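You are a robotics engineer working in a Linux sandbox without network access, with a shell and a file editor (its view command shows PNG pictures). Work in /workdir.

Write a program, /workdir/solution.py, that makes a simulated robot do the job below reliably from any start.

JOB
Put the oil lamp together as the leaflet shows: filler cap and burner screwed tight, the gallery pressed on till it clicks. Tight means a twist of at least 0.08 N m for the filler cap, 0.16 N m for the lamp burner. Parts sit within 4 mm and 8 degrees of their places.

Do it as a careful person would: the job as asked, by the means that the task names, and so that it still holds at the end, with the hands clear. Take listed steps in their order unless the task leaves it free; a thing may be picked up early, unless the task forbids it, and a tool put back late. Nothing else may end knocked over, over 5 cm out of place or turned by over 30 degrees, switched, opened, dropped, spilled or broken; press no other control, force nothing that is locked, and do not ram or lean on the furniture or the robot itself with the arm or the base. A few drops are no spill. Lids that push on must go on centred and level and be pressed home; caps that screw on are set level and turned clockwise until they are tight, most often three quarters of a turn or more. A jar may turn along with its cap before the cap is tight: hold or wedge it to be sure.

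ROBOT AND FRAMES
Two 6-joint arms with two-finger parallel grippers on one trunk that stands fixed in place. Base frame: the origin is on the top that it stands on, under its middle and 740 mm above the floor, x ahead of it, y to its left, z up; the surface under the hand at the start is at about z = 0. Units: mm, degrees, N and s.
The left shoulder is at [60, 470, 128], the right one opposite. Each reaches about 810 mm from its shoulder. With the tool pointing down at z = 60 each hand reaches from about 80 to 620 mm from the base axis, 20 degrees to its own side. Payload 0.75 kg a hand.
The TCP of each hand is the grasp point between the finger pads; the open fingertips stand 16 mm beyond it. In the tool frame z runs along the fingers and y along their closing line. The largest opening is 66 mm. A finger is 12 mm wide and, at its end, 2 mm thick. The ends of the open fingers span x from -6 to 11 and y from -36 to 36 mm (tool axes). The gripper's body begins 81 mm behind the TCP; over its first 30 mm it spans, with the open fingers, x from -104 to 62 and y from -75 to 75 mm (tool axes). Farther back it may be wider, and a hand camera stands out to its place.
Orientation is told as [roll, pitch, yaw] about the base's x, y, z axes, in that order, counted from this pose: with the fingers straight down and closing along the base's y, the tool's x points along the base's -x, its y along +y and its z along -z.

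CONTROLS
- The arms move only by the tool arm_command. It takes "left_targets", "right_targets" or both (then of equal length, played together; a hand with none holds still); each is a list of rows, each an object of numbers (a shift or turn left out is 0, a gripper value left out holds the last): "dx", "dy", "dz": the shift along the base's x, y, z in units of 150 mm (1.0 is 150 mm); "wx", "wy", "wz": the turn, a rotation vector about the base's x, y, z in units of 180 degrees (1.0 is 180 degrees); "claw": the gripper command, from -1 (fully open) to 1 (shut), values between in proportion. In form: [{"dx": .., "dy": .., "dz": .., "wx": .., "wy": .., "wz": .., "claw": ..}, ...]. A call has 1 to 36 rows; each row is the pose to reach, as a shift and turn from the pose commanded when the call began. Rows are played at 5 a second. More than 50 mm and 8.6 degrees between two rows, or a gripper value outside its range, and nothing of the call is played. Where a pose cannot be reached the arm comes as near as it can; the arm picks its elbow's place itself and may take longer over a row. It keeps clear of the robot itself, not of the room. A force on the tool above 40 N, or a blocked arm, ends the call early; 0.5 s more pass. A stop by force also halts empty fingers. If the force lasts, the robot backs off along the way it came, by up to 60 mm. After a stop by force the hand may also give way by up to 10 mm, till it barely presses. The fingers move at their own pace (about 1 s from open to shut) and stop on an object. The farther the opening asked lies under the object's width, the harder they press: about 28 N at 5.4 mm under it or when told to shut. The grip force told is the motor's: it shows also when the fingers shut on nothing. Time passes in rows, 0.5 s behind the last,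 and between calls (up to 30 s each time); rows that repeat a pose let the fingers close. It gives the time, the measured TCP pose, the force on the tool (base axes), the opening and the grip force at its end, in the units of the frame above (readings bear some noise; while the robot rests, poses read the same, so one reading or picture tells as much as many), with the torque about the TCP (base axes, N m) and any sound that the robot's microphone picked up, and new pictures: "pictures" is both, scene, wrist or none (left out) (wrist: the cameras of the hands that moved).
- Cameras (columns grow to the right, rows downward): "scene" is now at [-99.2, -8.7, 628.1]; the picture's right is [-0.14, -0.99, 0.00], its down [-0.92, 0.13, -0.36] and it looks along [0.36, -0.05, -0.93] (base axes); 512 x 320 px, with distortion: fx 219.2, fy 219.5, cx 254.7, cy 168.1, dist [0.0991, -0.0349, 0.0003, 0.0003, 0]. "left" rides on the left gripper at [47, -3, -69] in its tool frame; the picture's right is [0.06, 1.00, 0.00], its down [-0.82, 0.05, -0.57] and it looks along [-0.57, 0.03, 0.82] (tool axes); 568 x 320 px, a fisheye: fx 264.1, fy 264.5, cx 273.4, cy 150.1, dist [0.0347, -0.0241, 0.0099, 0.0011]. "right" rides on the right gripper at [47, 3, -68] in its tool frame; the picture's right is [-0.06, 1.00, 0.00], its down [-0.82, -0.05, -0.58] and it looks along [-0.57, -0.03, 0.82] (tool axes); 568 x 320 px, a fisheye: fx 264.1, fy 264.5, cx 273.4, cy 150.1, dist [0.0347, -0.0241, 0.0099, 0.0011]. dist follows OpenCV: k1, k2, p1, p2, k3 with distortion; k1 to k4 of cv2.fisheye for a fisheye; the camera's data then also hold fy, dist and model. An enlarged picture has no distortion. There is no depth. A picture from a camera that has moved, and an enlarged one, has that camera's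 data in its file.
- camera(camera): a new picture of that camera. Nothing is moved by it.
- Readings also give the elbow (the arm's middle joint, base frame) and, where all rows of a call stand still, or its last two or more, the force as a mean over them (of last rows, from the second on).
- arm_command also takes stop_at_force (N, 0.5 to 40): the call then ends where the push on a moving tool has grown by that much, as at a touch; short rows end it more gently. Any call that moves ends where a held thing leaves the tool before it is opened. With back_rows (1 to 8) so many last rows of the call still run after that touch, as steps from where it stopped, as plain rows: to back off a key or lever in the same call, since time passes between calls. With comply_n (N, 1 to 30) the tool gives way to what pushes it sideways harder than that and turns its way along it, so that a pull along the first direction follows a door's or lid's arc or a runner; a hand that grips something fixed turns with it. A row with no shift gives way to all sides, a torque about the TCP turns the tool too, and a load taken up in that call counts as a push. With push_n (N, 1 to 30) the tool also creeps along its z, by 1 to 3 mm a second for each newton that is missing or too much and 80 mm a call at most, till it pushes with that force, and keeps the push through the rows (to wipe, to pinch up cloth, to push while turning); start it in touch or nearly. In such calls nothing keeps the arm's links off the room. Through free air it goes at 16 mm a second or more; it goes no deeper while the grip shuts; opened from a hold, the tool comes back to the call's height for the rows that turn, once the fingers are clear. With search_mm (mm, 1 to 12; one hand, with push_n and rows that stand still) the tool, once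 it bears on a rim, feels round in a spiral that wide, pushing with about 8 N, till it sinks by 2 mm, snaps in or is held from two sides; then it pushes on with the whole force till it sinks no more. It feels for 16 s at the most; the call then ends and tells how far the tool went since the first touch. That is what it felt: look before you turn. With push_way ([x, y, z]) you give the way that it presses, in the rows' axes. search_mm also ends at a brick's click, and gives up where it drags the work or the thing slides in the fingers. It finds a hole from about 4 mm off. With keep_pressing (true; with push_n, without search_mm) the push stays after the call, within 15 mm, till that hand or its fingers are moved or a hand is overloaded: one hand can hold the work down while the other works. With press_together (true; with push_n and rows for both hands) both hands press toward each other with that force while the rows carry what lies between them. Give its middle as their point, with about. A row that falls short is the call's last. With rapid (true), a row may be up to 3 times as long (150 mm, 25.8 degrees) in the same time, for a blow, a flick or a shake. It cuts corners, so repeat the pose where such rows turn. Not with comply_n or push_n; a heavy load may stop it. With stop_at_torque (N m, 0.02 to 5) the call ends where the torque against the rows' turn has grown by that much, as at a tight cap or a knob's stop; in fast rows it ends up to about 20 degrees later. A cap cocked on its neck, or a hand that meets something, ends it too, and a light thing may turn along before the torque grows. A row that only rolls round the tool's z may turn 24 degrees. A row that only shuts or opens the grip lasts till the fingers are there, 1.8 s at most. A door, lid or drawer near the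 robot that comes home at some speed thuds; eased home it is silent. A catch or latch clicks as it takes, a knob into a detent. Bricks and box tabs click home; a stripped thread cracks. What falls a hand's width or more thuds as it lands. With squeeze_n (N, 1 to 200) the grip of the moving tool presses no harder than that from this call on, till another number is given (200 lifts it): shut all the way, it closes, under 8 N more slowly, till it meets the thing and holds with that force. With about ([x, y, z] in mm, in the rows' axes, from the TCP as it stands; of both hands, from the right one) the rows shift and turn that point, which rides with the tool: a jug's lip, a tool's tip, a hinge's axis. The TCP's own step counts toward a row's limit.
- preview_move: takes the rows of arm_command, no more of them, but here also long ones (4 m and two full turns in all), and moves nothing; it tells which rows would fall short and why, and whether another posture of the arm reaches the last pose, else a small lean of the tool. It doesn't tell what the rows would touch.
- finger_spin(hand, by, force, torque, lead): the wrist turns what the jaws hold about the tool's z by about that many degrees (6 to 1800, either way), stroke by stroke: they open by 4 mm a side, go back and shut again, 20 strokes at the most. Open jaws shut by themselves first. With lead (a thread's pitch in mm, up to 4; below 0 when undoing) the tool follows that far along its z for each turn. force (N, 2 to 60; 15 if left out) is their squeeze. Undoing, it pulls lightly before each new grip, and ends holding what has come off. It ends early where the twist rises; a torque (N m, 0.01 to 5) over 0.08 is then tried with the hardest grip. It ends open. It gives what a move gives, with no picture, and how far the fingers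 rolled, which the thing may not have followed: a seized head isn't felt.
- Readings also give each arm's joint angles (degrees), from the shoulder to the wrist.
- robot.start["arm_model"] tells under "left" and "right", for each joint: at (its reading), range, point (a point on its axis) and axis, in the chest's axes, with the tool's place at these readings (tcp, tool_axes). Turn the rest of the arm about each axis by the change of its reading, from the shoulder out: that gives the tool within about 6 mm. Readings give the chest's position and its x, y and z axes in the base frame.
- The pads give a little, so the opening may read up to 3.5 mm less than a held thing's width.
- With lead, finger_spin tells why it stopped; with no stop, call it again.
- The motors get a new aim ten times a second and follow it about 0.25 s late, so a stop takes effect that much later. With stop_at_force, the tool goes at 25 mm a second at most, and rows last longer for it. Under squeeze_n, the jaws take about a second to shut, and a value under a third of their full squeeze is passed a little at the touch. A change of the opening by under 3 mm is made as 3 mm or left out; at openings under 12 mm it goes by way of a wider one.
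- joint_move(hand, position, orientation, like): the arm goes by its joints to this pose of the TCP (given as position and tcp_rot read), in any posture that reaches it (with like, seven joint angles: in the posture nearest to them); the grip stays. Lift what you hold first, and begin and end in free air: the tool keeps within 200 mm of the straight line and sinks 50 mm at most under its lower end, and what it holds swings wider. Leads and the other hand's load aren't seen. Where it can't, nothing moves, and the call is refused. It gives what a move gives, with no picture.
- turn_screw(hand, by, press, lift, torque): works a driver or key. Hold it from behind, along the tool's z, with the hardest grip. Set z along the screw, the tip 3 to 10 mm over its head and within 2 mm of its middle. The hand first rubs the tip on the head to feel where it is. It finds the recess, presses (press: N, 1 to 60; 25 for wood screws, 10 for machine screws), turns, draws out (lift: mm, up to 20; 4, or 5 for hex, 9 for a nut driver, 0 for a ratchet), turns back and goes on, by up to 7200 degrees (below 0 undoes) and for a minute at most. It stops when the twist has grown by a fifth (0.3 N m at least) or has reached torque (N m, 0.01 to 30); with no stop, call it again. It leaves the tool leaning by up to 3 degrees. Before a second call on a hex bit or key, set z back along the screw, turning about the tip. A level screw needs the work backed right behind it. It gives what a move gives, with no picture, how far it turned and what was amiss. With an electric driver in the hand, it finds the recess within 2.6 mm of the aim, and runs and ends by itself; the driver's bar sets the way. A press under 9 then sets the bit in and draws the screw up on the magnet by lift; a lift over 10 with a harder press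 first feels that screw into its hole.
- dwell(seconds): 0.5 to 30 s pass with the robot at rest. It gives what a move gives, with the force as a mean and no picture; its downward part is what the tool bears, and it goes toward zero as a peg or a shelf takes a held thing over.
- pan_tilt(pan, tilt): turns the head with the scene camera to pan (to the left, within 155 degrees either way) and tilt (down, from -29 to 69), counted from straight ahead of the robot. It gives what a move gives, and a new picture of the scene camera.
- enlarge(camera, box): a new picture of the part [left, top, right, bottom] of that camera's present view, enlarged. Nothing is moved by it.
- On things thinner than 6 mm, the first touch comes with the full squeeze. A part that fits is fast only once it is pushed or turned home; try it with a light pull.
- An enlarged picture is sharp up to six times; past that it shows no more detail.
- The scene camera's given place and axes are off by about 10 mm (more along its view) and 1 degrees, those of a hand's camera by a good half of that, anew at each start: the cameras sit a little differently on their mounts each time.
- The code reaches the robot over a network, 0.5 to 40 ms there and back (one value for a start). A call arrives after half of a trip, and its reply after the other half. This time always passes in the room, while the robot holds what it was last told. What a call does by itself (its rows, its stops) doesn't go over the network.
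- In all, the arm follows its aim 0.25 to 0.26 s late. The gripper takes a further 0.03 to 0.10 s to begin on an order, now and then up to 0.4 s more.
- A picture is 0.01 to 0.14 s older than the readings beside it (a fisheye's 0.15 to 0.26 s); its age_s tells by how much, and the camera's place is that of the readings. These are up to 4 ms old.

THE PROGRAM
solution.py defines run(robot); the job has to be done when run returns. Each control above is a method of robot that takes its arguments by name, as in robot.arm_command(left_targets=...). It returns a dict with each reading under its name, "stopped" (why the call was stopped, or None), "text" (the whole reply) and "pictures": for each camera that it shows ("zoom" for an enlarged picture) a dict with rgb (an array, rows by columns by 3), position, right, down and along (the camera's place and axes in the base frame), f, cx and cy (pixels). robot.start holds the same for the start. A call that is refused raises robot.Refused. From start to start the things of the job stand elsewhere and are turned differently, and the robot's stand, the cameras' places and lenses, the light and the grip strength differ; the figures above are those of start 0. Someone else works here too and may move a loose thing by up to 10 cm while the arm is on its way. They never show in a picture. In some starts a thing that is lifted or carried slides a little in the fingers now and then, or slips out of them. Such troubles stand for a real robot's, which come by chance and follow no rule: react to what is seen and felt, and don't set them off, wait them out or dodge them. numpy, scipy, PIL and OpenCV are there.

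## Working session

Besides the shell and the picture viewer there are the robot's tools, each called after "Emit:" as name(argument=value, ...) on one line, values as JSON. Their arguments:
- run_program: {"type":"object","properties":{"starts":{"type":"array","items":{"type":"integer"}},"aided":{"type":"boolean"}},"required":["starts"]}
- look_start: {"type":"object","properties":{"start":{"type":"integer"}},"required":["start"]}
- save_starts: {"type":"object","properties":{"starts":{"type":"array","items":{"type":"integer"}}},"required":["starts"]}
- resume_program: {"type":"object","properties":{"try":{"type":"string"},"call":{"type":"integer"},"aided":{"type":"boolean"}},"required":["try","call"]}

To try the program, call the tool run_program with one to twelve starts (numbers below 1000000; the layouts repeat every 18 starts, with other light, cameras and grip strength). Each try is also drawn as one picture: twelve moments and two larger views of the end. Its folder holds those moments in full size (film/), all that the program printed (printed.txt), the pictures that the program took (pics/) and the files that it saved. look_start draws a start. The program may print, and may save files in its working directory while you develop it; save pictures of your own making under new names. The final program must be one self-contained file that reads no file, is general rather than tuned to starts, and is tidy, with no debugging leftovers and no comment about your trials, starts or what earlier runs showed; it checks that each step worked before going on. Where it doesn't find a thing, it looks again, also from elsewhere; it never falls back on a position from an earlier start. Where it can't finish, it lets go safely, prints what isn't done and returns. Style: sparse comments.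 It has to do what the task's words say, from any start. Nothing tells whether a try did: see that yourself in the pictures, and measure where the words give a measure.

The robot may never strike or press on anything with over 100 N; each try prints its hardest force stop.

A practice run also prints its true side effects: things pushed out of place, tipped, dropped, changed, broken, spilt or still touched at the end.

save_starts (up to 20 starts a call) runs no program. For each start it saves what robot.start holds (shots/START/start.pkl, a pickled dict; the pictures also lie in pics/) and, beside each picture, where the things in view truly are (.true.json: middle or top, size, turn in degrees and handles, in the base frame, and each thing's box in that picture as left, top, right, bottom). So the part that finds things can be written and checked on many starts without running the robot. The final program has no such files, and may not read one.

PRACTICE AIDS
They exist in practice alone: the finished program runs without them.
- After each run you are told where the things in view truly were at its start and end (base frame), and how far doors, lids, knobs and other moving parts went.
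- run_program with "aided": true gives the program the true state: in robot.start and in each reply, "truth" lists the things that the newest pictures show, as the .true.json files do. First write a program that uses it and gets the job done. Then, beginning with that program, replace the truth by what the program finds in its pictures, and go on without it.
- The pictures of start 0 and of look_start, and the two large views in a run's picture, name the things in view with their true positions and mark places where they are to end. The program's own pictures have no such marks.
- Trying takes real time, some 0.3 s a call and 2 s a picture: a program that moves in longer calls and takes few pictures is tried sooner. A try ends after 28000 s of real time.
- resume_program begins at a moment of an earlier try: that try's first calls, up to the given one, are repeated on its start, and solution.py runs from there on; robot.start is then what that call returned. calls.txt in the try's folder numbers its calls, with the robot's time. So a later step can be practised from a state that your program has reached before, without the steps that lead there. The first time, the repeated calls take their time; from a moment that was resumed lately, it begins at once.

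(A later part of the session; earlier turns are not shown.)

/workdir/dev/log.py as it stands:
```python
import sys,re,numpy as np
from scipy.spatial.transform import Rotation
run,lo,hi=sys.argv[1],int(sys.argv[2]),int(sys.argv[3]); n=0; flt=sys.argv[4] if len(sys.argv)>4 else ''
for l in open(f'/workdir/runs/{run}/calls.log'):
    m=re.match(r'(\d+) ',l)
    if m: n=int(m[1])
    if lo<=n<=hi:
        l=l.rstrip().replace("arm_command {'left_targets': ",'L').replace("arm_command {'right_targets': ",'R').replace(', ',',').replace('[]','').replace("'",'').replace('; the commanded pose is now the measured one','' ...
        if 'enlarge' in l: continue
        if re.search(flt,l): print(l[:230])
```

Emit:
run_program(starts=[164,166,174,175,176,177,178,179,180,182,184,186], aided=true)

```text
start 164: the program ran to its end; ended at 3150 s after 1615 calls; force stops 0; side effects: none; picture: runs/050_start164/film.png
truly, at the start (base frame, mm): iron lamp stand middle [166.0, 43.0, 13.0], turned -88.0 degrees; brass lamp font middle [68.0, 289.0, 30.0], turned 86.0 degrees; shade ring middle [238.0, 289.0, 6.0], turned -92.0 degrees; round wick middle [-133.0, 53.0, 13.0], turned -58.0 degrees; flame spreader middle [25.0, 124.0, 16.0], turned -21.0 degrees; glass chimney middle [328.0, 20.0, 75.0], turned -177.0 degrees; green lamp shade middle [275.0, -266.0, 44.0], turned 145.0 degrees; filler cap middle [150.0, -97.0, 8.0], turned 52.0 degrees; lamp burner middle [323.0, -67.0, 14.0], turned 148.0 degrees; chimney gallery middle [38.0, -137.0, 14.0], turned -170.0 degrees; oil lamp leaflet middle [460.0, 273.0, 133.0], turned -90.0 degrees; drilled block middle [283.0, 180.0, 10.0], turned -90.0 degrees
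truly, at the end (base frame, mm): iron lamp stand middle [168.0, 65.0, 13.0], turned -91.0 degrees; brass lamp font middle [152.0, -8.0, 74.0], turned -10.0 degrees; shade ring middle [140.0, -65.0, 35.0], turned 110.0 degrees; flame spreader middle [88.0, -127.0, 16.0], turned -93.0 degrees; glass chimney middle [170.0, 73.0, 73.0], turned -84.0 degrees; green lamp shade middle [276.0, -267.0, 44.0], turned 145.0 degrees; filler cap middle [198.0, -35.0, 60.0], turned -15.0 degrees; lamp burner middle [148.0, -59.0, 48.0], turned -154.0 degrees; chimney gallery middle [136.0, -84.0, 25.0], turned -117.0 degrees; oil lamp leaflet middle [460.0, 273.0, 133.0], turned -90.0 degrees; drilled block middle [283.0, 180.0, 10.0], turned -90.0 degrees
c0.15 c0.17 ~[207] things have been moved.
b0.28 b0.26 ~[829] the chimney caught on the way down.
~[866] the chimney is not on the lamp.
~[1015] the chimney caught on the way down.
~[1076] the chimney caught on the way down.
   >> 1081 arm_command heard: pop
~[1150] the chimney is not on the lamp.
~[1306] cannot find the chimney.
~[1462] cannot find the chimney.
Giving up: cannot find the chimney.
Not put on: chimney, shade.
total 3284s, robot 3150.1, calls 1615

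start 166: the program ran to its end; ended at 1067 s after 826 calls; force stops 0; side effects: none; picture: runs/050_start166/film.png
truly, at the start (base frame, mm): iron lamp stand middle [315.0, -9.0, 13.0], turned -2.0 degrees; brass lamp font middle [190.0, 286.0, 30.0], turned -93.0 degrees; shade ring middle [390.0, 345.0, 6.0], turned -162.0 degrees; round wick middle [518.0, -97.0, 13.0], turned -116.0 degrees; flame spreader middle [437.0, 70.0, 16.0], turned 85.0 degrees; glass chimney middle [185.0, -99.0, 75.0], turned 0.0 degrees; green lamp shade middle [445.0, -316.0, 44.0], turned 104.0 degrees; filler cap middle [464.0, -74.0, 8.0], turned 97.0 degrees; lamp burner middle [292.0, -366.0, 14.0], turned -66.0 degrees; chimney gallery middle [62.0, -187.0, 14.0], turned 177.0 degrees; drilled block middle [433.0, 130.0, 10.0], turned -90.0 degrees; oil lamp leaflet middle [611.0, 270.0, 133.0], turned -90.0 degrees
truly, at the end (base frame, mm): iron lamp stand middle [316.0, -9.0, 13.0], turned -3.0 degrees; brass lamp font middle [315.0, -9.0, 40.0], turned -140.0 degrees; shade ring middle [315.0, -10.0, 92.0], turned -155.0 degrees; flame spreader middle [315.0, -9.0, 128.0], turned 80.0 degrees; glass chimney middle [315.0, -9.0, 184.0], turned 25.0 degrees; green lamp shade middle [316.0, -9.0, 133.0], turned 174.0 degrees; filler cap middle [277.0, -41.0, 62.0], turned 136.0 degrees; lamp burner middle [320.0, -14.0, 96.0], turned 40.0 degrees
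c0.30 c0.28 b0.23 b0.28 The lamp is put together.
total 1075s, robot 1066.8, calls 826

start 174: the program ran to its end; ended at 1315 s after 1033 calls; force stops 0; side effects: none; picture: runs/050_start174/film.png
truly, at the start (base frame, mm): iron lamp stand middle [339.0, -66.0, 13.0], turned -87.0 degrees; brass lamp font middle [252.0, 219.0, 30.0], turned 79.0 degrees; shade ring middle [428.0, 209.0, 6.0], turned -83.0 degrees; round wick middle [170.0, -211.0, 13.0], turned -173.0 degrees; flame spreader middle [127.0, 2.0, 16.0], turned -82.0 degrees; glass chimney middle [388.0, -389.0, 75.0], turned -26.0 degrees; green lamp shade middle [603.0, -218.0, 44.0], turned 160.0 degrees; filler cap middle [349.0, -281.0, 8.0], turned -102.0 degrees; lamp burner middle [508.0, -53.0, 14.0], turned 73.0 degrees; chimney gallery middle [211.0, -295.0, 14.0], turned 140.0 degrees; drilled block middle [483.0, 80.0, 10.0], turned -90.0 degrees; oil lamp leaflet middle [659.0, 172.0, 133.0], turned -91.0 degrees
truly, at the end (base frame, mm): iron lamp stand middle [340.0, -66.0, 13.0], turned -88.0 degrees; brass lamp font middle [339.0, -67.0, 40.0], turned -82.0 degrees; shade ring middle [340.0, -67.0, 92.0], turned -96.0 degrees; round wick middle [340.0, -67.0, 119.0], turned 118.0 degrees; flame spreader middle [340.0, -67.0, 128.0], turned -134.0 degrees; glass chimney middle [339.0, -66.0, 184.0], turned 63.0 degrees; green lamp shade middle [340.0, -66.0, 133.0], turned -160.0 degrees; filler cap middle [346.0, -116.0, 62.0], turned -124.0 degrees; lamp burner middle [345.0, -63.0, 96.0], turned 119.0 degrees; chimney gallery middle [339.0, -67.0, 110.0], turned -135.0 degrees
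c0.21 c0.25 b0.26 b0.33 ~[800] the chimney caught on the way down.
~[900] the chimney caught on the way down.
The lamp is put together.
total 1303s, robot 1315.0, calls 1033

start 175: the program ran to its end; ended at 1110 s after 830 calls; force stops 0; side effects: none; picture: runs/050_start175/film.png
truly, at the start (base frame, mm): iron lamp stand middle [363.0, 50.0, 13.0], turned -90.0 degrees; brass lamp font middle [150.0, 267.0, 30.0], turned -130.0 degrees; shade ring middle [365.0, 310.0, 6.0], turned -102.0 degrees; round wick middle [261.0, -88.0, 13.0], turned -75.0 degrees; flame spreader middle [496.0, 84.0, 16.0], turned -161.0 degrees; glass chimney middle [433.0, -99.0, 75.0], turned -22.0 degrees; green lamp shade middle [190.0, -243.0, 44.0], turned 121.0 degrees; filler cap middle [328.0, 201.0, 8.0], turned 93.0 degrees; lamp burner middle [582.0, -30.0, 14.0], turned 38.0 degrees; chimney gallery middle [406.0, -260.0, 14.0], turned -47.0 degrees; drilled block middle [483.0, 180.0, 10.0], turned -90.0 degrees; oil lamp leaflet middle [662.0, 320.0, 133.0], turned -90.0 degrees
truly, at the end (base frame, mm): iron lamp stand middle [364.0, 49.0, 13.0], turned -90.0 degrees; brass lamp font middle [363.0, 50.0, 40.0], turned 125.0 degrees; shade ring middle [363.0, 50.0, 92.0], turned -87.0 degrees; round wick middle [363.0, 50.0, 119.0], turned -71.0 degrees; flame spreader middle [363.0, 50.0, 128.0], turned -171.0 degrees; glass chimney middle [363.0, 50.0, 184.0], turned -17.0 degrees; green lamp shade middle [363.0, 51.0, 133.0], turned 154.0 degrees; filler cap middle [335.0, 91.0, 62.0], turned 52.0 degrees; chimney gallery middle [363.0, 50.0, 110.0], turned -43.0 degrees
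c0.17 c0.18 b0.26 b0.26 The lamp is put together.
total 1106s, robot 1109.5, calls 830

start 176: the program ran to its end; ended at 1012 s after 773 calls; force stops 0; side effects: none; picture: runs/050_start176/film.png
truly, at the start (base frame, mm): iron lamp stand middle [326.0, 1.0, 13.0], turned -87.0 degrees; brass lamp font middle [206.0, 294.0, 30.0], turned -104.0 degrees; shade ring middle [409.0, 306.0, 6.0], turned -95.0 degrees; round wick middle [221.0, -114.0, 13.0], turned 26.0 degrees; flame spreader middle [589.0, -72.0, 16.0], turned 17.0 degrees; glass chimney middle [476.0, -33.0, 75.0], turned -139.0 degrees; green lamp shade middle [375.0, -239.0, 44.0], turned -44.0 degrees; filler cap middle [164.0, 66.0, 8.0], turned 124.0 degrees; lamp burner middle [123.0, -142.0, 14.0], turned -73.0 degrees; chimney gallery middle [103.0, -238.0, 14.0], turned 153.0 degrees; drilled block middle [433.0, 130.0, 10.0], turned -90.0 degrees; oil lamp leaflet middle [610.0, 263.0, 133.0], turned -88.0 degrees
truly, at the end (base frame, mm): iron lamp stand middle [327.0, 0.0, 13.0], turned -87.0 degrees; brass lamp font middle [327.0, 1.0, 40.0], turned 101.0 degrees; shade ring middle [327.0, 1.0, 92.0], turned -86.0 degrees; round wick middle [327.0, 1.0, 119.0], turned 61.0 degrees; glass chimney middle [326.0, 0.0, 184.0], turned -120.0 degrees; green lamp shade middle [326.0, 1.0, 133.0], turned -39.0 degrees; filler cap middle [318.0, 50.0, 62.0], turned 104.0 degrees
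c0.25 c0.20 b0.27 b0.26 ~[403] things have been moved.
The lamp is put together.
total 1027s, robot 1011.7, calls 773

start 177: the program ran to its end; ended at 1015 s after 736 calls; force stops 0; side effects: none; picture: runs/050_start177/film.png
truly, at the start (base frame, mm): iron lamp stand middle [175.0, 4.0, 13.0], turned -79.0 degrees; brass lamp font middle [145.0, 247.0, 30.0], turned -91.0 degrees; shade ring middle [308.0, 262.0, 6.0], turned -91.0 degrees; round wick middle [342.0, 54.0, 13.0], turned 119.0 degrees; flame spreader middle [245.0, -170.0, 16.0], turned -65.0 degrees; glass chimney middle [453.0, 28.0, 75.0], turned -69.0 degrees; green lamp shade middle [344.0, -288.0, 44.0], turned 65.0 degrees; filler cap middle [-22.0, -92.0, 8.0], turned 74.0 degrees; lamp burner middle [143.0, -246.0, 14.0], turned -142.0 degrees; chimney gallery middle [409.0, -106.0, 14.0], turned 102.0 degrees; drilled block middle [333.0, 130.0, 10.0], turned -90.0 degrees; oil lamp leaflet middle [501.0, 321.0, 133.0], turned -91.0 degrees
truly, at the end (base frame, mm): iron lamp stand middle [175.0, 5.0, 13.0], turned -79.0 degrees; brass lamp font middle [176.0, 5.0, 40.0], turned 69.0 degrees; shade ring middle [176.0, 4.0, 92.0], turned -159.0 degrees; round wick middle [177.0, 5.0, 119.0], turned 108.0 degrees; flame spreader middle [176.0, 4.0, 128.0], turned -89.0 degrees; glass chimney middle [176.0, 4.0, 184.0], turned -108.0 degrees; green lamp shade middle [178.0, 4.0, 133.0], turned 116.0 degrees; chimney gallery middle [176.0, 5.0, 110.0], turned 110.0 degrees; oil lamp leaflet middle [501.0, 321.0, 133.0], turned -91.0 degrees; drilled block middle [333.0, 130.0, 10.0], turned -90.0 degrees
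c0.20 c0.17 b0.25 b0.31 The lamp is put together.
total 988s, robot 1014.5, calls 736

start 178: the program ran to its end; ended at 1375 s after 1076 calls; force stops 0; side effects: none; picture: runs/050_start178/film.png
truly, at the start (base frame, mm): iron lamp stand middle [176.0, -17.0, 13.0], turned -167.0 degrees; brass lamp font middle [55.0, 244.0, 30.0], turned -60.0 degrees; shade ring middle [246.0, 265.0, 6.0], turned -103.0 degrees; round wick middle [302.0, -65.0, 13.0], turned -76.0 degrees; flame spreader middle [368.0, -153.0, 16.0], turned -103.0 degrees; glass chimney middle [450.0, -96.0, 75.0], turned -28.0 degrees; green lamp shade middle [261.0, -297.0, 44.0], turned -54.0 degrees; filler cap middle [-80.0, -142.0, 8.0], turned -90.0 degrees; lamp burner middle [20.0, -118.0, 34.0], turned -120.0 degrees; chimney gallery middle [110.0, -273.0, 14.0], turned 79.0 degrees; drilled block middle [333.0, 80.0, 10.0], turned -90.0 degrees; oil lamp leaflet middle [485.0, 253.0, 133.0], turned -90.0 degrees
truly, at the end (base frame, mm): iron lamp stand middle [177.0, -16.0, 13.0], turned -167.0 degrees; brass lamp font middle [176.0, -17.0, 40.0], turned -82.0 degrees; shade ring middle [176.0, -18.0, 92.0], turned -48.0 degrees; round wick middle [177.0, -17.0, 119.0], turned -58.0 degrees; flame spreader middle [176.0, -16.0, 128.0], turned -62.0 degrees; glass chimney middle [176.0, -17.0, 184.0], turned -29.0 degrees; green lamp shade middle [176.0, -16.0, 133.0], turned -57.0 degrees; filler cap middle [183.0, -66.0, 62.0], turned 159.0 degrees; chimney gallery middle [176.0, -17.0, 110.0], turned 152.0 degrees; oil lamp leaflet middle [485.0, 253.0, 133.0], turned -90.0 degrees
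c0.23 c0.11 ~[229] the cap is not on its thread.
~[234] the cap has shifted.
c0.19 c0.15 ~[373] the burner caught on the way down.
~[449] the burner caught on the way down.
b0.24 b0.28 ~[620] things have been moved.
~[871] the gallery still stands 3 mm high.
   >> 928 arm_command heard: thud
~[929] the chimney is not on the lamp.
The lamp is put together.
total 1329s, robot 1375.3, calls 1076

start 179: the program ran to its end; ended at 1032 s after 783 calls; force stops 0; side effects: none; picture: runs/050_start179/film.png
truly, at the start (base frame, mm): iron lamp stand middle [259.0, 116.0, 13.0], turned -93.0 degrees; brass lamp font middle [186.0, 299.0, 30.0], turned 107.0 degrees; shade ring middle [364.0, 352.0, 6.0], turned -91.0 degrees; round wick middle [65.0, 143.0, 13.0], turned 134.0 degrees; flame spreader middle [524.0, 71.0, 16.0], turned -133.0 degrees; glass chimney middle [419.0, 109.0, 75.0], turned -30.0 degrees; green lamp shade middle [403.0, -163.0, 44.0], turned -1.0 degrees; filler cap middle [142.0, -140.0, 8.0], turned -166.0 degrees; lamp burner middle [230.0, -59.0, 14.0], turned 65.0 degrees; chimney gallery middle [181.0, -224.0, 14.0], turned 50.0 degrees; drilled block middle [383.0, 230.0, 10.0], turned -90.0 degrees; oil lamp leaflet middle [545.0, 374.0, 133.0], turned -89.0 degrees
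truly, at the end (base frame, mm): iron lamp stand middle [260.0, 115.0, 13.0], turned -93.0 degrees; brass lamp font middle [260.0, 115.0, 40.0], turned 109.0 degrees; shade ring middle [260.0, 115.0, 92.0], turned -158.0 degrees; glass chimney middle [261.0, 115.0, 184.0], turned -51.0 degrees; green lamp shade middle [261.0, 115.0, 133.0], turned -4.0 degrees; lamp burner middle [261.0, 122.0, 96.0], turned 178.0 degrees; oil lamp leaflet middle [545.0, 374.0, 133.0], turned -89.0 degrees; drilled block middle [383.0, 230.0, 10.0], turned -90.0 degrees
~[87] the cap is not where it was.
c0.26 c0.20 b0.28 b0.23 The lamp is put together.
total 1032s, robot 1031.5, calls 783

start 180: the program ran to its end; ended at 1133 s after 851 calls; force stops 0; side effects: none; picture: runs/050_start180/film.png
truly, at the start (base frame, mm): iron lamp stand middle [244.0, -6.0, 13.0], turned -98.0 degrees; brass lamp font middle [114.0, 200.0, 30.0], turned -25.0 degrees; shade ring middle [308.0, 244.0, 6.0], turned -100.0 degrees; round wick middle [99.0, -141.0, 13.0], turned -26.0 degrees; flame spreader middle [379.0, -199.0, 16.0], turned 174.0 degrees; glass chimney middle [92.0, -231.0, 75.0], turned -21.0 degrees; green lamp shade middle [352.0, -330.0, 44.0], turned 121.0 degrees; filler cap middle [367.0, -88.0, 8.0], turned 21.0 degrees; lamp burner middle [235.0, -176.0, 14.0], turned 160.0 degrees; chimney gallery middle [212.0, -393.0, 14.0], turned -97.0 degrees; drilled block middle [383.0, 80.0, 10.0], turned -90.0 degrees; oil lamp leaflet middle [554.0, 183.0, 133.0], turned -94.0 degrees
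truly, at the end (base frame, mm): iron lamp stand middle [244.0, -7.0, 13.0], turned -98.0 degrees; brass lamp font middle [245.0, -7.0, 40.0], turned -115.0 degrees; shade ring middle [245.0, -6.0, 92.0], turned -136.0 degrees; round wick middle [245.0, -6.0, 119.0], turned -99.0 degrees; flame spreader middle [245.0, -6.0, 128.0], turned -77.0 degrees; glass chimney middle [245.0, -6.0, 184.0], turned -2.0 degrees; green lamp shade middle [246.0, -6.0, 133.0], turned -178.0 degrees; filler cap middle [224.0, -52.0, 62.0], turned -19.0 degrees; lamp burner middle [246.0, -14.0, 96.0], turned 13.0 degrees; chimney gallery middle [245.0, -7.0, 110.0], turned 26.0 degrees
c0.17 c0.20 b0.26 b0.26 ~[547] the spreader is not where it was.
The lamp is put together.
total 1107s, robot 1133.1, calls 851

start 182: the program ran to its end; ended at 1162 s after 893 calls; force stops 0; side effects: none; picture: runs/050_start182/film.png
truly, at the start (base frame, mm): iron lamp stand middle [166.0, 43.0, 13.0], turned -88.0 degrees; brass lamp font middle [68.0, 289.0, 30.0], turned 86.0 degrees; shade ring middle [238.0, 289.0, 6.0], turned -92.0 degrees; flame spreader middle [25.0, 124.0, 16.0], turned -21.0 degrees; glass chimney middle [328.0, 20.0, 75.0], turned -177.0 degrees; green lamp shade middle [275.0, -266.0, 44.0], turned 145.0 degrees; filler cap middle [150.0, -97.0, 8.0], turned 52.0 degrees; lamp burner middle [323.0, -67.0, 14.0], turned 148.0 degrees; chimney gallery middle [38.0, -137.0, 14.0], turned -170.0 degrees; oil lamp leaflet middle [460.0, 273.0, 133.0], turned -90.0 degrees; drilled block middle [283.0, 180.0, 10.0], turned -90.0 degrees
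truly, at the end (base frame, mm): iron lamp stand middle [166.0, 45.0, 13.0], turned -88.0 degrees; brass lamp font middle [166.0, 46.0, 40.0], turned 46.0 degrees; shade ring middle [166.0, 46.0, 92.0], turned -133.0 degrees; flame spreader middle [167.0, 46.0, 128.0], turned 27.0 degrees; glass chimney middle [166.0, 46.0, 184.0], turned 168.0 degrees; green lamp shade middle [167.0, 47.0, 133.0], turned -153.0 degrees; lamp burner middle [167.0, 39.0, 96.0], turned 5.0 degrees; chimney gallery middle [166.0, 46.0, 110.0], turned 133.0 degrees; oil lamp leaflet middle [460.0, 273.0, 133.0], turned -90.0 degrees; drilled block middle [283.0, 180.0, 10.0], turned -90.0 degrees
c0.19 c0.22 b0.28 b0.23 ~[775] the chimney caught on the way down.
The lamp is put together.
   >> 891 arm_command right hand out of reach, approached as far as the arm can: row 8 (row 8: the arm would meet the robot's body; short by 5.0 mm and 0.0 degrees)
The right hand could not draw back: the right arm fell short.
total 1174s, robot 1161.7, calls 893

start 184: the program ran to its end; ended at 1067 s after 833 calls; force stops 0; side effects: none; picture: runs/050_start184/film.png
truly, at the start (base frame, mm): iron lamp stand middle [315.0, -9.0, 13.0], turned -2.0 degrees; brass lamp font middle [190.0, 286.0, 30.0], turned -93.0 degrees; shade ring middle [390.0, 345.0, 6.0], turned -162.0 degrees; round wick middle [518.0, -97.0, 13.0], turned -116.0 degrees; flame spreader middle [437.0, 70.0, 16.0], turned 85.0 degrees; glass chimney middle [185.0, -99.0, 75.0], turned 0.0 degrees; green lamp shade middle [445.0, -316.0, 44.0], turned 104.0 degrees; filler cap middle [464.0, -74.0, 8.0], turned 97.0 degrees; lamp burner middle [292.0, -366.0, 14.0], turned -66.0 degrees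; chimney gallery middle [62.0, -187.0, 14.0], turned 177.0 degrees; drilled block middle [433.0, 130.0, 10.0], turned -90.0 degrees; oil lamp leaflet middle [611.0, 270.0, 133.0], turned -90.0 degrees
truly, at the end (base frame, mm): iron lamp stand middle [315.0, -10.0, 13.0], turned -2.0 degrees; brass lamp font middle [314.0, -10.0, 40.0], turned -134.0 degrees; shade ring middle [314.0, -11.0, 92.0], turned 155.0 degrees; flame spreader middle [314.0, -9.0, 128.0], turned 85.0 degrees; glass chimney middle [313.0, -10.0, 184.0], turned 15.0 degrees; green lamp shade middle [314.0, -11.0, 133.0], turned 169.0 degrees; filler cap middle [279.0, -46.0, 62.0], turned 105.0 degrees; lamp burner middle [314.0, -3.0, 96.0], turned -177.0 degrees
~[90] the cap is not where it was.
c0.19 c0.24 ~[395] the fingers missed the burner.
b0.30 b0.32 The lamp is put together.
total 1085s, robot 1067.2, calls 833

start 186: the program ran to its end; ended at 1147 s after 890 calls; force stops 0; side effects: none; picture: runs/050_start186/film.png
truly, at the start (base frame, mm): iron lamp stand middle [363.0, 50.0, 13.0], turned -90.0 degrees; brass lamp font middle [140.0, 133.0, 30.0], turned -160.0 degrees; shade ring middle [466.0, 326.0, 6.0], turned -101.0 degrees; round wick middle [490.0, 31.0, 13.0], turned 174.0 degrees; flame spreader middle [568.0, 39.0, 16.0], turned 11.0 degrees; glass chimney middle [268.0, -129.0, 75.0], turned -107.0 degrees; green lamp shade middle [482.0, -237.0, 44.0], turned -154.0 degrees; filler cap middle [404.0, -92.0, 8.0], turned 34.0 degrees; lamp burner middle [206.0, -40.0, 14.0], turned 17.0 degrees; chimney gallery middle [315.0, -284.0, 14.0], turned 172.0 degrees; drilled block middle [483.0, 180.0, 10.0], turned -90.0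 degrees; oil lamp leaflet middle [652.0, 328.0, 133.0], turned -90.0 degrees
truly, at the end (base frame, mm): iron lamp stand middle [364.0, 50.0, 13.0], turned -90.0 degrees; brass lamp font middle [365.0, 50.0, 40.0], turned 105.0 degrees; shade ring middle [365.0, 49.0, 92.0], turned -100.0 degrees; flame spreader middle [365.0, 50.0, 128.0], turned -28.0 degrees; glass chimney middle [365.0, 49.0, 184.0], turned -74.0 degrees; green lamp shade middle [365.0, 50.0, 133.0], turned -90.0 degrees; filler cap middle [352.0, 98.0, 62.0], turned 91.0 degrees; lamp burner middle [364.0, 43.0, 96.0], turned -8.0 degrees; chimney gallery middle [365.0, 50.0, 110.0], turned -133.0 degrees
c0.15 c0.19 b0.29 b0.30 The lamp is put together.
total 1128s, robot 1147.1, calls 890
```

```bash
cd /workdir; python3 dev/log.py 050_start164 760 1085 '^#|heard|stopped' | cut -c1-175
```

```text
# joint chimney right [ 2.2 14.3  1. ] truth [168.0,46.0,199.0] t1 [123.0,274.0] est [165.   49.7 198.8]
# joint chimney left [ 4.7 12.9  1.1] truth [168.0,46.0,199.0] t1 [123.0,274.0] est [163.1  47.3 197.4]
# joint chimney right [ 1.9 29.   0.5] truth [171.0,49.0,215.0] t2 [139.0,291.0] est [166.2  50.8 213.5]
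# joint chimney left [ 3.8 30.2  1.9] truth [171.0,49.0,215.0] t2 [139.0,291.0] est [166.5  50.6 214.8]
# joint chimney right [ 3.5 14.9  0.7] truth [171.0,50.0,199.0] t1 [124.0,275.0] est [167.7  51.9 199.4]
# joint chimney left [ 3.8 13.8  1.1] truth [171.0,50.0,199.0] t1 [124.0,275.0] est [167.6  51.6 198.4]
# joint chimney right [ 3.  28.4  0.3] truth [168.0,49.0,214.0] t1 [139.0,290.0] est [163.9  51.1 212.9]
# joint chimney left [ 2.4 29.4  0.3] truth [168.0,49.0,214.0] t1 [139.0,290.0] est [163.3  50.6 214. ]
# joint chimney right [ 2.8 14.1  1.3] truth [169.0,49.0,199.0] t1 [123.0,275.0] est [164.5  49.7 198.7]
# joint chimney left [ 7.9 12.3  2.4] truth [169.0,49.0,199.0] t1 [123.0,275.0] est [161.5  50.6 196.8]
# joint chimney right [ 1.4 33.5  0.8] truth [172.0,47.0,220.0] t3 [144.0,296.0] est [165.1  49.5 218.1]
# joint chimney left [ 1.8 35.2  0.7] truth [172.0,47.0,220.0] t3 [144.0,296.0] est [165.5  48.4 219.8]
# joint chimney right [ 0.7 35.1  1.3] truth [172.0,46.0,220.0] t2 [144.0,296.0] est [165.4  48.  219.7]
# joint chimney left [11.8 34.7  3.7] truth [172.0,46.0,220.0] t2 [144.0,296.0] est [167.1  42.4 219.1]
# recover 174 Traceback (most recent call last): |   File "/workdir/dev/lib.py",line 2474,in persist |     return step() |   File "/workdir/dev/lib.py",line 2487,in step |    
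# joint chimney right [ 1.9 57.   0.2] truth [177.0,48.0,243.0] t4 [165.0,320.0] est [168.   49.1 241.6]
# joint chimney right [ 1.1 49.1  0.2] truth [173.0,48.0,235.0] t4 [157.0,312.0] est [165.   49.2 233.7]
# joint chimney left [13.  50.5  5.4] truth [174.0,48.0,235.0] t4 [157.0,312.0] est [171.2  51.9 234.7]
# joint chimney right [ 2.1 27.3  0.3] truth [167.0,46.0,212.0] t1 [137.0,288.0] est [164.7  49.2 211.8]
# joint chimney left [ 5.7 14.5  2.8] truth [167.0,46.0,212.0] t1 [137.0,288.0] est [165.1  51.1 199. ]
# joint chimney right [ 5.1 -0.5  1. ] truth [168.0,46.0,197.0] t4 [120.0,275.0] est [166.8  52.1 184.1]
# joint chimney left [ 3.4 -0.3  2.5] truth [168.0,46.0,197.0] t4 [120.0,275.0] est [165.6  48.3 184.2]
# recover 186 Traceback (most recent call last): |   File "/workdir/dev/lib.py",line 2474,in persist |     return step() |   File "/workdir/dev/lib.py",line 2487,in step |    
# grasp chimney right 95
# grasp chimney right 54
# joint chimney right [ 0.1 55.6  0.7] truth [166.0,44.0,240.0] t0 [165.0,316.0] est [164.5  47.3 240.3]
# joint chimney right [ 1.8 47.4  0.3] truth [166.0,45.0,233.0] t1 [157.0,308.0] est [164.3  47.4 232.1]
# joint chimney left [ 5.4 45.6  1.8] truth [166.0,45.0,232.0] t1 [157.0,308.0] est [162.2  48.  230.3]
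# joint chimney right [ 1.2 27.6  0.1] truth [167.0,43.0,214.0] t1 [139.0,290.0] est [163.8  45.9 212.3]
# joint chimney left [ 0.7 29.6  1. ] truth [167.0,43.0,214.0] t1 [138.0,290.0] est [164.   46.  214.3]
# joint chimney right [ 3.9 14.   1.1] truth [168.0,45.0,199.0] t1 [123.0,274.0] est [164.4  48.5 198.7]
# joint chimney left [ 8.3 12.9  4.2] truth [168.0,45.0,199.0] t1 [123.0,274.0] est [162.3  45.6 197.4]
# joint chimney right [ 1.4 29.1  0.4] truth [171.0,46.0,215.0] t4 [138.0,293.0] est [165.9  47.1 213.8]
# joint chimney left [ 2.6 30.6  1. ] truth [171.0,46.0,215.0] t4 [138.0,293.0] est [165.5  47.7 215.3]
# joint chimney right [ 1.9 23.1  0.8] truth [171.0,46.0,208.0] t3 [131.0,285.0] est [165.8  47.2 207.8]
# joint chimney left [ 2.5 23.1  0.9] truth [171.0,46.0,208.0] t3 [131.0,285.0] est [166.5  47.  207.8]
# joint chimney right [ 3.1 28.6  0.3] truth [169.0,47.0,213.0] t3 [137.0,289.0] est [164.1  48.5 213.3]
# joint chimney left [ 2.7 28.4  1.9] truth [169.0,47.0,213.0] t3 [137.0,289.0] est [164.7  48.9 213. ]
# joint chimney right [ 3.6 13.9  0.7] truth [169.0,47.0,199.0] t1 [124.0,275.0] est [165.6  49.1 198.6]
# joint chimney left [ 3.  13.4  1.1] truth [169.0,47.0,199.0] t1 [124.0,275.0] est [164.8  47.9 198.1]
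# joint chimney right [ 2.9 28.7  0.5] truth [168.0,45.0,214.0] t2 [138.0,290.0] est [163.7  46.9 213.4]
# joint chimney left [ 1.2 29.4  0.6] truth [168.0,45.0,214.0] t2 [138.0,290.0] est [163.9  46.4 214.1]
# joint chimney right [ 2.9 13.9  1. ] truth [169.0,46.0,199.0] t2 [123.0,275.0] est [164.4  47.6 198.6]
# joint chimney left [13.2 12.2  5.4] truth [169.0,46.0,199.0] t2 [123.0,275.0] est [159.3  46.1 196.5]
# recover 231 Traceback (most recent call last): |   File "/workdir/dev/lib.py",line 2474,in persist |     return step() |   File "/workdir/dev/lib.py",line 2487,in step |    
# joint chimney right [ 0.4 57.4  0.1] truth [174.0,49.0,246.0] t6 [167.0,324.0] est [167.   45.8 242.1]
# joint chimney right [ 0.6 47.2  0.3] truth [173.0,51.0,235.0] t6 [157.0,313.0] est [166.3  47.1 231.9]
# joint chimney left [ 6.3 55.8  2.7] truth [173.0,51.0,235.0] t6 [157.0,313.0] est [162.3  47.1 240.4]
# joint chimney right [ 8.7 42.2  2.3] truth [172.0,52.0,222.0] t9 [142.0,301.0] est [161.4  48.9 226.8]
# joint chimney left [ 5.5 40.9  0.9] truth [172.0,52.0,222.0] t9 [142.0,301.0] est [162.8  48.9 225.6]
# joint chimney right [ 5.9 40.9  1.3] truth [173.0,52.0,222.0] t9 [142.0,301.0] est [163.1  48.6 225.6]
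# joint chimney left [ 5.5 41.3  1.1] truth [173.0,52.0,222.0] t9 [142.0,301.0] est [163.2  48.6 225.9]
# joint chimney right [ 2.9 40.9  1.6] truth [175.0,50.0,222.0] t9 [143.0,301.0] est [166.2  46.8 225.5]
# joint chimney left [ 5.  41.4  2.6] truth [175.0,50.0,222.0] t9 [143.0,301.0] est [165.4  47.  226. ]
# joint chimney right [ 5.7 41.1  2.7] truth [175.0,51.0,222.0] t8 [143.0,301.0] est [165.8  48.3 225.7]
# joint chimney left [ 5.3 41.1  2.7] truth [175.0,51.0,222.0] t8 [143.0,301.0] est [165.8  47.9 225.7]
# joint chimney right [ 8.6 40.5  2.1] truth [172.0,53.0,222.0] t8 [143.0,301.0] est [162.7  50.5 225.2]
# joint chimney left [ 6.2 41.1  1.3] truth [172.0,53.0,222.0] t8 [143.0,301.0] est [163.5  49.7 225.8]
# joint chimney right [ 7.2 41.   1.4] truth [173.0,53.0,221.0] t8 [143.0,300.0] est [163.8  50.5 225.6]
# joint chimney left [ 5.5 40.7  0.3] truth [173.0,53.0,221.0] t8 [143.0,300.0] est [163.7  50.4 225.4]
# joint chimney right [ 5.9 40.4  1.8] truth [172.0,51.0,222.0] t9 [142.0,301.0] est [163.2  47.7 225.1]
# joint chimney left [ 5.2 41.5  1.2] truth [172.0,51.0,222.0] t9 [142.0,301.0] est [163.   47.3 226.1]
# joint chimney right [ 6.1 41.1  1.4] truth [172.0,51.0,222.0] t8 [143.0,301.0] est [163.3  48.3 225.8]
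# joint chimney left [ 5.3 41.3  1.3] truth [172.0,51.0,222.0] t8 [143.0,301.0] est [163.4  47.8 225.9]
# recover 259 Traceback (most recent call last): |   File "/workdir/dev/lib.py",line 2474,in persist |     return step() |   File "/workdir/dev/lib.py",line 2487,in step |    
1081 R28} 1419.6 [329.4,-30.9,102.5] [13.3,53.2,-37.5] F [-6.7,-5.6,1.0] T [-0.04,-0.02,0.01] o 32.2 25.8 [heard: pop]
```

View /workdir/runs/050_start164/film.png

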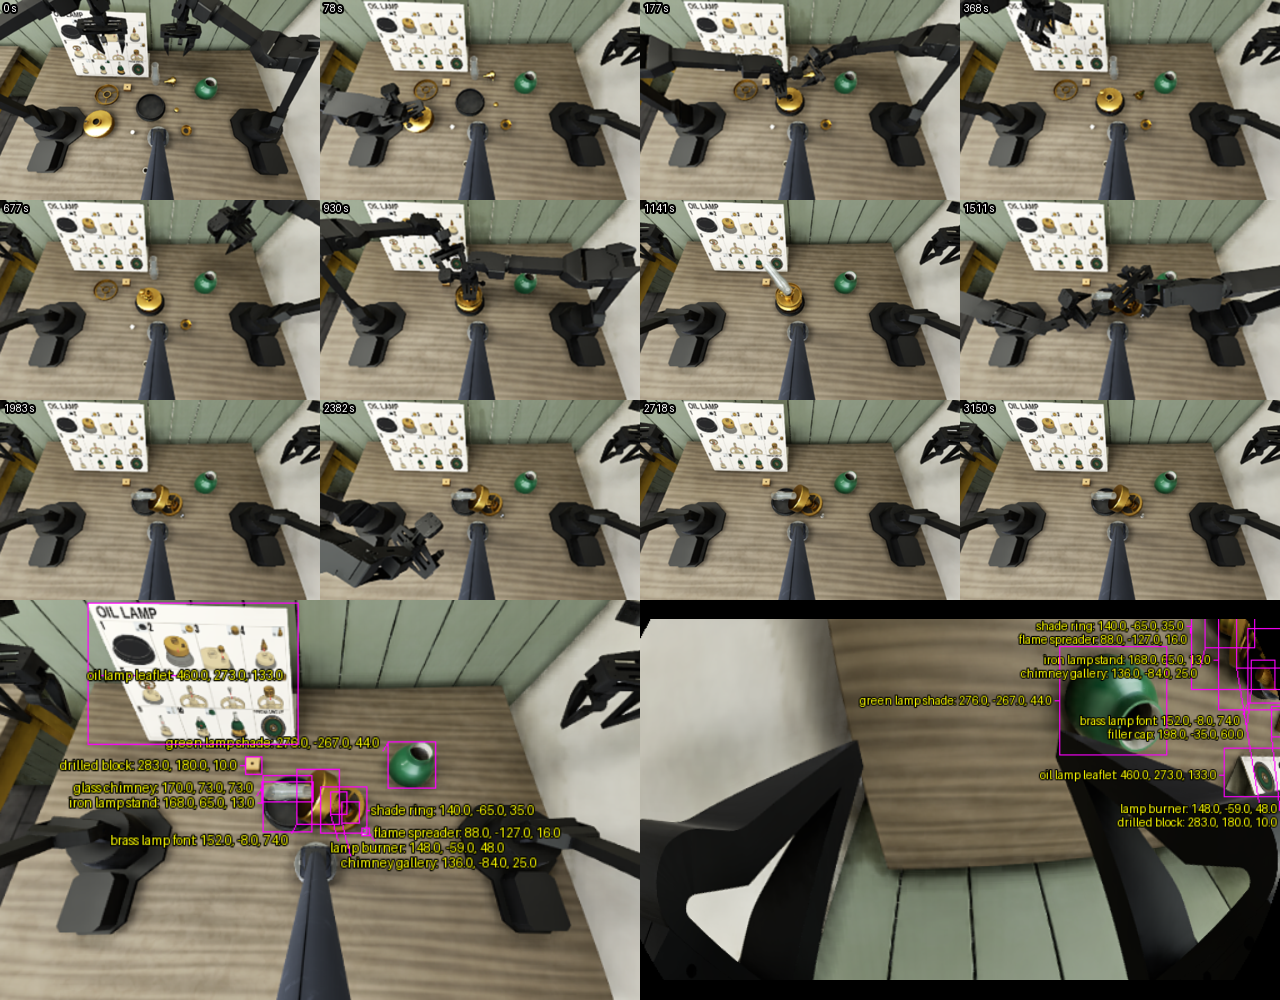

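```bash
cd /workdir && python3 dev/log.py 050_start164 700 790 'ov|^#' | cut -c1-150 | tail -42
```

```text
   ov142 left f768 fon92 bur96 rin87 wic97 spr98 gal93
# mounted gallery truth [166.0,45.0,110.0] t0 [96.0,124.0] est [165.7  48.2 110.4]
# mount chimney
# grasp chimney right 30
   ov143 right f478 sta99 fon65 rin84 chi58
   ov144 right f478 sta99 fon65 rin85 chi57
   ov145 right f376 sta98 fon60 rin79 chi64
   ov146 right f376 sta98 fon58 rin79 chi63
   ov147 right f550 fon77 bur45 rin91 wic74 spr82 gal83
# joint chimney right [ 2.9 57.2  0.2] truth [168.0,44.0,241.0] t1 [166.0,317.0] est [167.   47.  241.7]
   ov148 right f539 fon79 bur55 rin91 wic73 spr82 gal80
# joint chimney right [ 1.8 48.3  0.2] truth [165.0,47.0,232.0] t1 [157.0,308.0] est [163.6  50.4 232.6]
   ov149 left f571 rin86 wic91 spr93 gal87 chi65
   ov150 left f571 rin87 wic90 spr93 gal87 chi64
# joint chimney left [ 6.  45.9  1.7] truth [165.0,47.0,232.0] t1 [157.0,308.0] est [161.7  49.8 230.5]
   ov151 right f578 fon83 bur58 rin89 wic75 spr87 gal84
# joint chimney right [ 0.5 26.7  0.1] truth [168.0,46.0,213.0] t2 [137.0,289.0] est [165.3  49.  211.2]
   ov152 left f657 bur27 rin84 wic92 spr94 gal90 chi65
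   ov153 left f657 bur22 rin84 wic92 spr93 gal90 chi46
# joint chimney left [ 2.8 28.5  1.7] truth [168.0,46.0,213.0] t2 [137.0,289.0] est [165.9  49.6 213.1]
   ov154 right f578 fon77 bur87 rin90 wic79 spr93 gal85
# joint chimney right [ 2.2 14.3  1. ] truth [168.0,46.0,199.0] t1 [123.0,274.0] est [165.   49.7 198.8]
   ov155 left f723 bur36 rin80 wic86 spr96 gal88 chi73
   ov156 left f723 bur35 rin80 wic86 spr97 gal88 chi73
# joint chimney left [ 4.7 12.9  1.1] truth [168.0,46.0,199.0] t1 [123.0,274.0] est [163.1  47.3 197.4]
   ov157 right f553 fon85 bur36 rin89 wic71 spr70 gal81
# joint chimney right [ 1.9 29.   0.5] truth [171.0,49.0,215.0] t2 [139.0,291.0] est [166.2  50.8 213.5]
   ov158 left f644 bur23 rin84 wic93 spr95 gal88 chi74
   ov159 left f644 bur23 rin85 wic93 spr94 gal88 chi51
# joint chimney left [ 3.8 30.2  1.9] truth [171.0,49.0,215.0] t2 [139.0,291.0] est [166.5  50.6 214.8]
   ov160 right f563 fon82 bur81 rin86 wic44 spr87 gal79
# joint chimney right [ 3.5 14.9  0.7] truth [171.0,50.0,199.0] t1 [124.0,275.0] est [167.7  51.9 199.4]
   ov161 left f716 bur9 rin78 wic73 spr95 gal89 chi80
   ov162 left f716 bur10 rin78 wic73 spr95 gal90 chi75
# joint chimney left [ 3.8 13.8  1.1] truth [171.0,50.0,199.0] t1 [124.0,275.0] est [167.6  51.6 198.4]
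```

```bash
cd /workdir && cat dev/m2.py; python3 dev/m2.py 568 050_164:148,149,151,152,155,161; cat src/30_vision.py
```

```text
import sys,cv2,numpy as np,glob
# m2.py width run:ov[,ov|a-b|glob] ...
w=int(sys.argv[1]); ims=[]
for a in sys.argv[2:]:
    run,items=a.split(':'); run=glob.glob(f'/workdir/runs/{run.replace("_","_start")}')[0]
    for it in items.split(','):
        if it[0].isdigit() and '.' not in it:
            lo,_,hi=it.partition('-'); fs=[f'{run}/ov/{i:03d}.jpg' for i in range(int(lo),int(hi or lo)+1)]
        else: fs=sorted(glob.glob(f'{run}/{it}'))
        for f in fs:
            im=cv2.imread(f)
            if im is None: continue
            s=w/max(im.shape[:2]); im=cv2.resize(im,None,fx=s,fy=s,interpolation=cv2.INTER_AREA if s<1 else cv2.INTER_CUBIC); cv2.putText(im,f.split('/')[-1][:-4],(2,im.shape[0]-5),0,.5,(0,255,255)); ims.append(im)
n=max(1,min(len(ims),1500//w)); rows=[]
for j in range(0,len(ims),n):
    r=ims[j:j+n]; h=max(i.shape[0] for i in r); row=np.zeros((h,n*w,3),np.uint8)
    for k,i in enumerate(r): row[:i.shape[0],k*w:k*w+i.shape[1]]=i
    rows.append(row)
cv2.imwrite('/workdir/pics/a.png',np.vstack(rows))


# ---------------------------------------------------------------- shapes and pictures

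class Lathe:
    """A solid of revolution, from its (radius, height) profile."""

    def __init__(self, profile, at=(0, 0, 0), glass=False):
        self.a = np.array(profile, float)
        self.b = np.roll(self.a, -1, 0)
        along = unit(self.b - self.a)
        self.n = np.c_[along[:, 1], -along[:, 0]]
        self.crease = (self.n * np.roll(self.n, 1, 0)).sum(1) < 0.82
        self.at, self.glass = np.array(at, float), glass

    def edges(self, eye, step):
        """Points, tangents and whether on the outline, of what may show as edges from eye."""
        eye = eye - self.at
        rho, facing = max(np.hypot(*eye[:2]), 1e-6), np.arctan2(eye[1], eye[0])
        found = []
        for i, (r, z) in enumerate(self.a):
            n = self.n[i]
            if r > 0 and not (self.glass and n[0] < 0 and z < self.a[:, 1].max()):
                count = int(np.clip(2 * np.pi * r / step, 16, 110))
                phi = (np.arange(count) + 0.37 * i) * 2 * np.pi / count
                one, two = [m[0] * (rho * np.cos(phi - facing) - r) + m[1] * (eye[2] - z) > 0
                            for m in (self.n[i - 1], n)]
                keep = (one != two) | (self.crease[i] & (one | self.glass))
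                out = unit(n + self.n[i - 1])
                found += [(r, z, p, 0, 0, 1, *out, o) for p, o in zip(phi[keep], (one != two)[keep])]
            cos = (r - n[1] * (eye[2] - z) / n[0]) / rho if n[0] > 0.05 else 1
            if abs(cos) < 1:
                d = self.b[i] - self.a[i]
                count = int(norm(d) / step + 0.6)
                found += [(*(self.a[i] + d * (j + 0.5) / count), facing + sign * np.arccos(cos), *unit(d), 0, *n, 1)
                          for j in range(count) for sign in (1, -1)]
        r, z, phi, dr, dz, round_, nr, nz, outline = np.array(found).T[:, :, None]
        radial, level = np.c_[np.cos(phi), np.sin(phi), 0 * phi], np.c_[-np.sin(phi), np.cos(phi), 0 * phi]
        return self.at + r * radial + z * Z, dr * radial + dz * Z + round_ * level, nr * radial + nz * Z, outline[:, 0]

    def hides(self, points, eye):
        if self.glass:
            return np.zeros(len(points), bool)
        P, D = points - self.at, unit(eye - points)
        nr, nz = self.n.T
        u, v = (self.n * self.a).sum(1) - nz * P[:, 2:], -nz * D[:, 2:]
        A = nr ** 2 * (D[:, :2] ** 2).sum(1)[:, None] - v * v
        B = nr ** 2 * (P[:, :2] * D[:, :2]).sum(1)[:, None] - u * v
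        C = nr ** 2 * (P[:, :2] ** 2).sum(1)[:, None] - u * u
        A = np.where(np.abs(A) < 1e-12, 1e-12, A)
        root = np.sqrt(np.maximum(B * B - A * C, 0))
        d = self.b - self.a
        hidden = np.zeros(len(P), bool)
        for t in ((root - B) / A, (-root - B) / A):
            Q = P[:, None] + t[..., None] * D[:, None]
            r, z = np.hypot(Q[..., 0], Q[..., 1]) - self.a[:, 0], Q[..., 2] - self.a[:, 1]
            f = (r * d[:, 0] + z * d[:, 1]) / (d * d).sum(1)
            hidden |= ((t > 1.0) & (t < norm(eye - self.at) + 100) & (f >= 0) & (f <= 1)
                       & (np.abs(r * nr + z * nz) < 0.05)).any(1)
        return hidden


class Lines:
    """Straight edges."""

    def __init__(self, *segments):
        self.segments = np.array(segments, float)

    def edges(self, eye, step):
        rows = [np.r_[a + (b - a) * (j + 0.5) / n, unit(b - a)]
                for a, b in self.segments for n in [max(2, int(norm(b - a) / step))] for j in range(n)]
        rows = np.array(rows)
        return rows[:, :3], rows[:, 3:], unit(eye - rows[:, :3]), np.ones(len(rows))

    def hides(self, points, eye):
        return np.zeros(len(points), bool)


def finger_edges(opening):
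    outline = [((7.8, 0, 14.5), (-0.9, 0, 14.5)), ((-1.7, 0, 13), (-10, 0, -35)), ((9.3, 0, -25), (15, 0, -45))]
    return Lines(*[[(x, side * (opening / 2 + y), z) for x, y, z in ends] for ends in outline for side in (1, -1)])


def behind_fingers(points, eye, opening):
    """Whether a finger stands between eye and points, all in the tool's frame."""
    hidden = np.zeros(len(points), bool)
    for side in (1, -1):
        normals = np.array([[0, 0, 1], [1, 0, 0.3], [-1, 0, 0.18], [0, -side, 0], [0, side, 0.36], [0, 0, -1]])
        limits = np.array([15.5, 13.8, 5.0, 0.3 - opening / 2, opening / 2 + 8.5, 85])
        start, rate = points @ normals.T - limits, (eye - points) @ normals.T
        t = -start / np.where(np.abs(rate) < 1e-9, 1e-9, rate)
        hidden |= np.where(rate < 0, t, 0).max(1) < np.where(rate >= 0, t, 1).min(1)
    return hidden


class View:
    """An undistorted picture and the camera's place as the robot reads it."""

    def __init__(self, camera, rgb, given, f, centre):
        self.camera, self.rgb, self.given = camera, np.ascontiguousarray(rgb), given
        self.f, self.centre = f, centre
        self.size = np.array(self.rgb.shape[1::-1])
        smooth = cv2.GaussianBlur(self.rgb.astype(np.float32), (0, 0), 0.8)
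        self.tint = smooth / (smooth.mean(2, keepdims=True) + 15)
        self.layers = np.dstack([np.sqrt(smooth.mean(2) + 10) * 22, (self.tint[..., 0] - self.tint[..., 2]) * 130,
                                 (self.tint[..., 1] * 2 - self.tint[..., 0] - self.tint[..., 2]) * 70])
        self._grain, self._blurred = None, {}

    def pixels(self, points):
        return points[..., :2] / np.maximum(points[..., 2:], 1e-3) * self.f + self.centre

    def rays(self, pixels):
        pixels = np.asarray(pixels, float)
        return np.concatenate([(pixels - self.centre) / self.f, np.ones(pixels.shape[:-1] + (1,))], -1)

    def inside(self, pixels, border=3):
        return ((pixels > border) & (pixels < self.size - 1 - border)).all(-1)

    def edges_across(self, pixels, normals, reach):
        """Offsets and strengths of the clearest edges along each normal."""
        d = np.arange(-reach - 1, reach + 1.01, 0.5)
        line = pixels[:, None] + d[:, None] * normals[:, None]
        sideways = np.c_[-normals[:, 1], normals[:, 0]][:, None]
        values = sum(sample(self.layers, line + s * sideways) for s in (-1.5, 0, 1.5)) / 3
        g = np.linalg.norm(values[:, 2:] - values[:, :-2], axis=2)
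        low, mid, high = g[:, :-2], g[:, 1:-1], g[:, 2:]
        offset = d[2:-2] + 0.25 * (low - high) / np.minimum(low - 2 * mid + high, -1e-6)
        peak = np.where((mid >= low) & (mid > high), mid, 0)
        best = np.argsort(-peak, 1)[:, :6]
        peak, offset = np.take_along_axis(peak, best, 1), np.take_along_axis(offset, best, 1)
        return np.where(peak > 0, offset, 0), peak ** 2 / (peak ** 2 + 16)

    def grain(self, blur):
        """Direction of the edges near each pixel, as a vector of twice their angle."""
        if self._grain is None:
            gx, gy = (cv2.Sobel(self.layers, -1, i, 1 - i) / 8 for i in (1, 0))
            xx, xy, yy = gx * gx, gx * gy, gy * gy
            self._grain = 0
            for part in (slice(0, 1), slice(1, 3)):
                a, b, c = (m[..., part].sum(2) for m in (xx, xy, yy))
                self._grain = self._grain + np.dstack([a - c, 2 * b]) / (a + c + 20)[..., None]
        if blur not in self._blurred:
            self._blurred = {blur: cv2.GaussianBlur(self._grain, (0, 0), blur)}
        return self._blurred[blur]

    def alignment(self, pixels, normals, blur):
        """How well the picture's edges at these pixels lie across these normals, from -1 to 1."""
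        x, y = np.moveaxis(normals, -1, 0)
        return (sample(self.grain(blur), pixels, cv2.BORDER_CONSTANT) * np.stack([x * x - y * y, 2 * x * y], -1)).sum(-1)


def camera_pose(data):
    U, _, V = np.linalg.svd(np.array([data["right"], data["down"], data["along"]], float).T)
    return Pose(data["position"], U @ V)


def sample(image, pixels, border=cv2.BORDER_REPLICATE):
    pixels = np.asarray(pixels, np.float32)
    return cv2.remap(image, pixels[..., 0], pixels[..., 1], cv2.INTER_LINEAR, borderMode=border)
```

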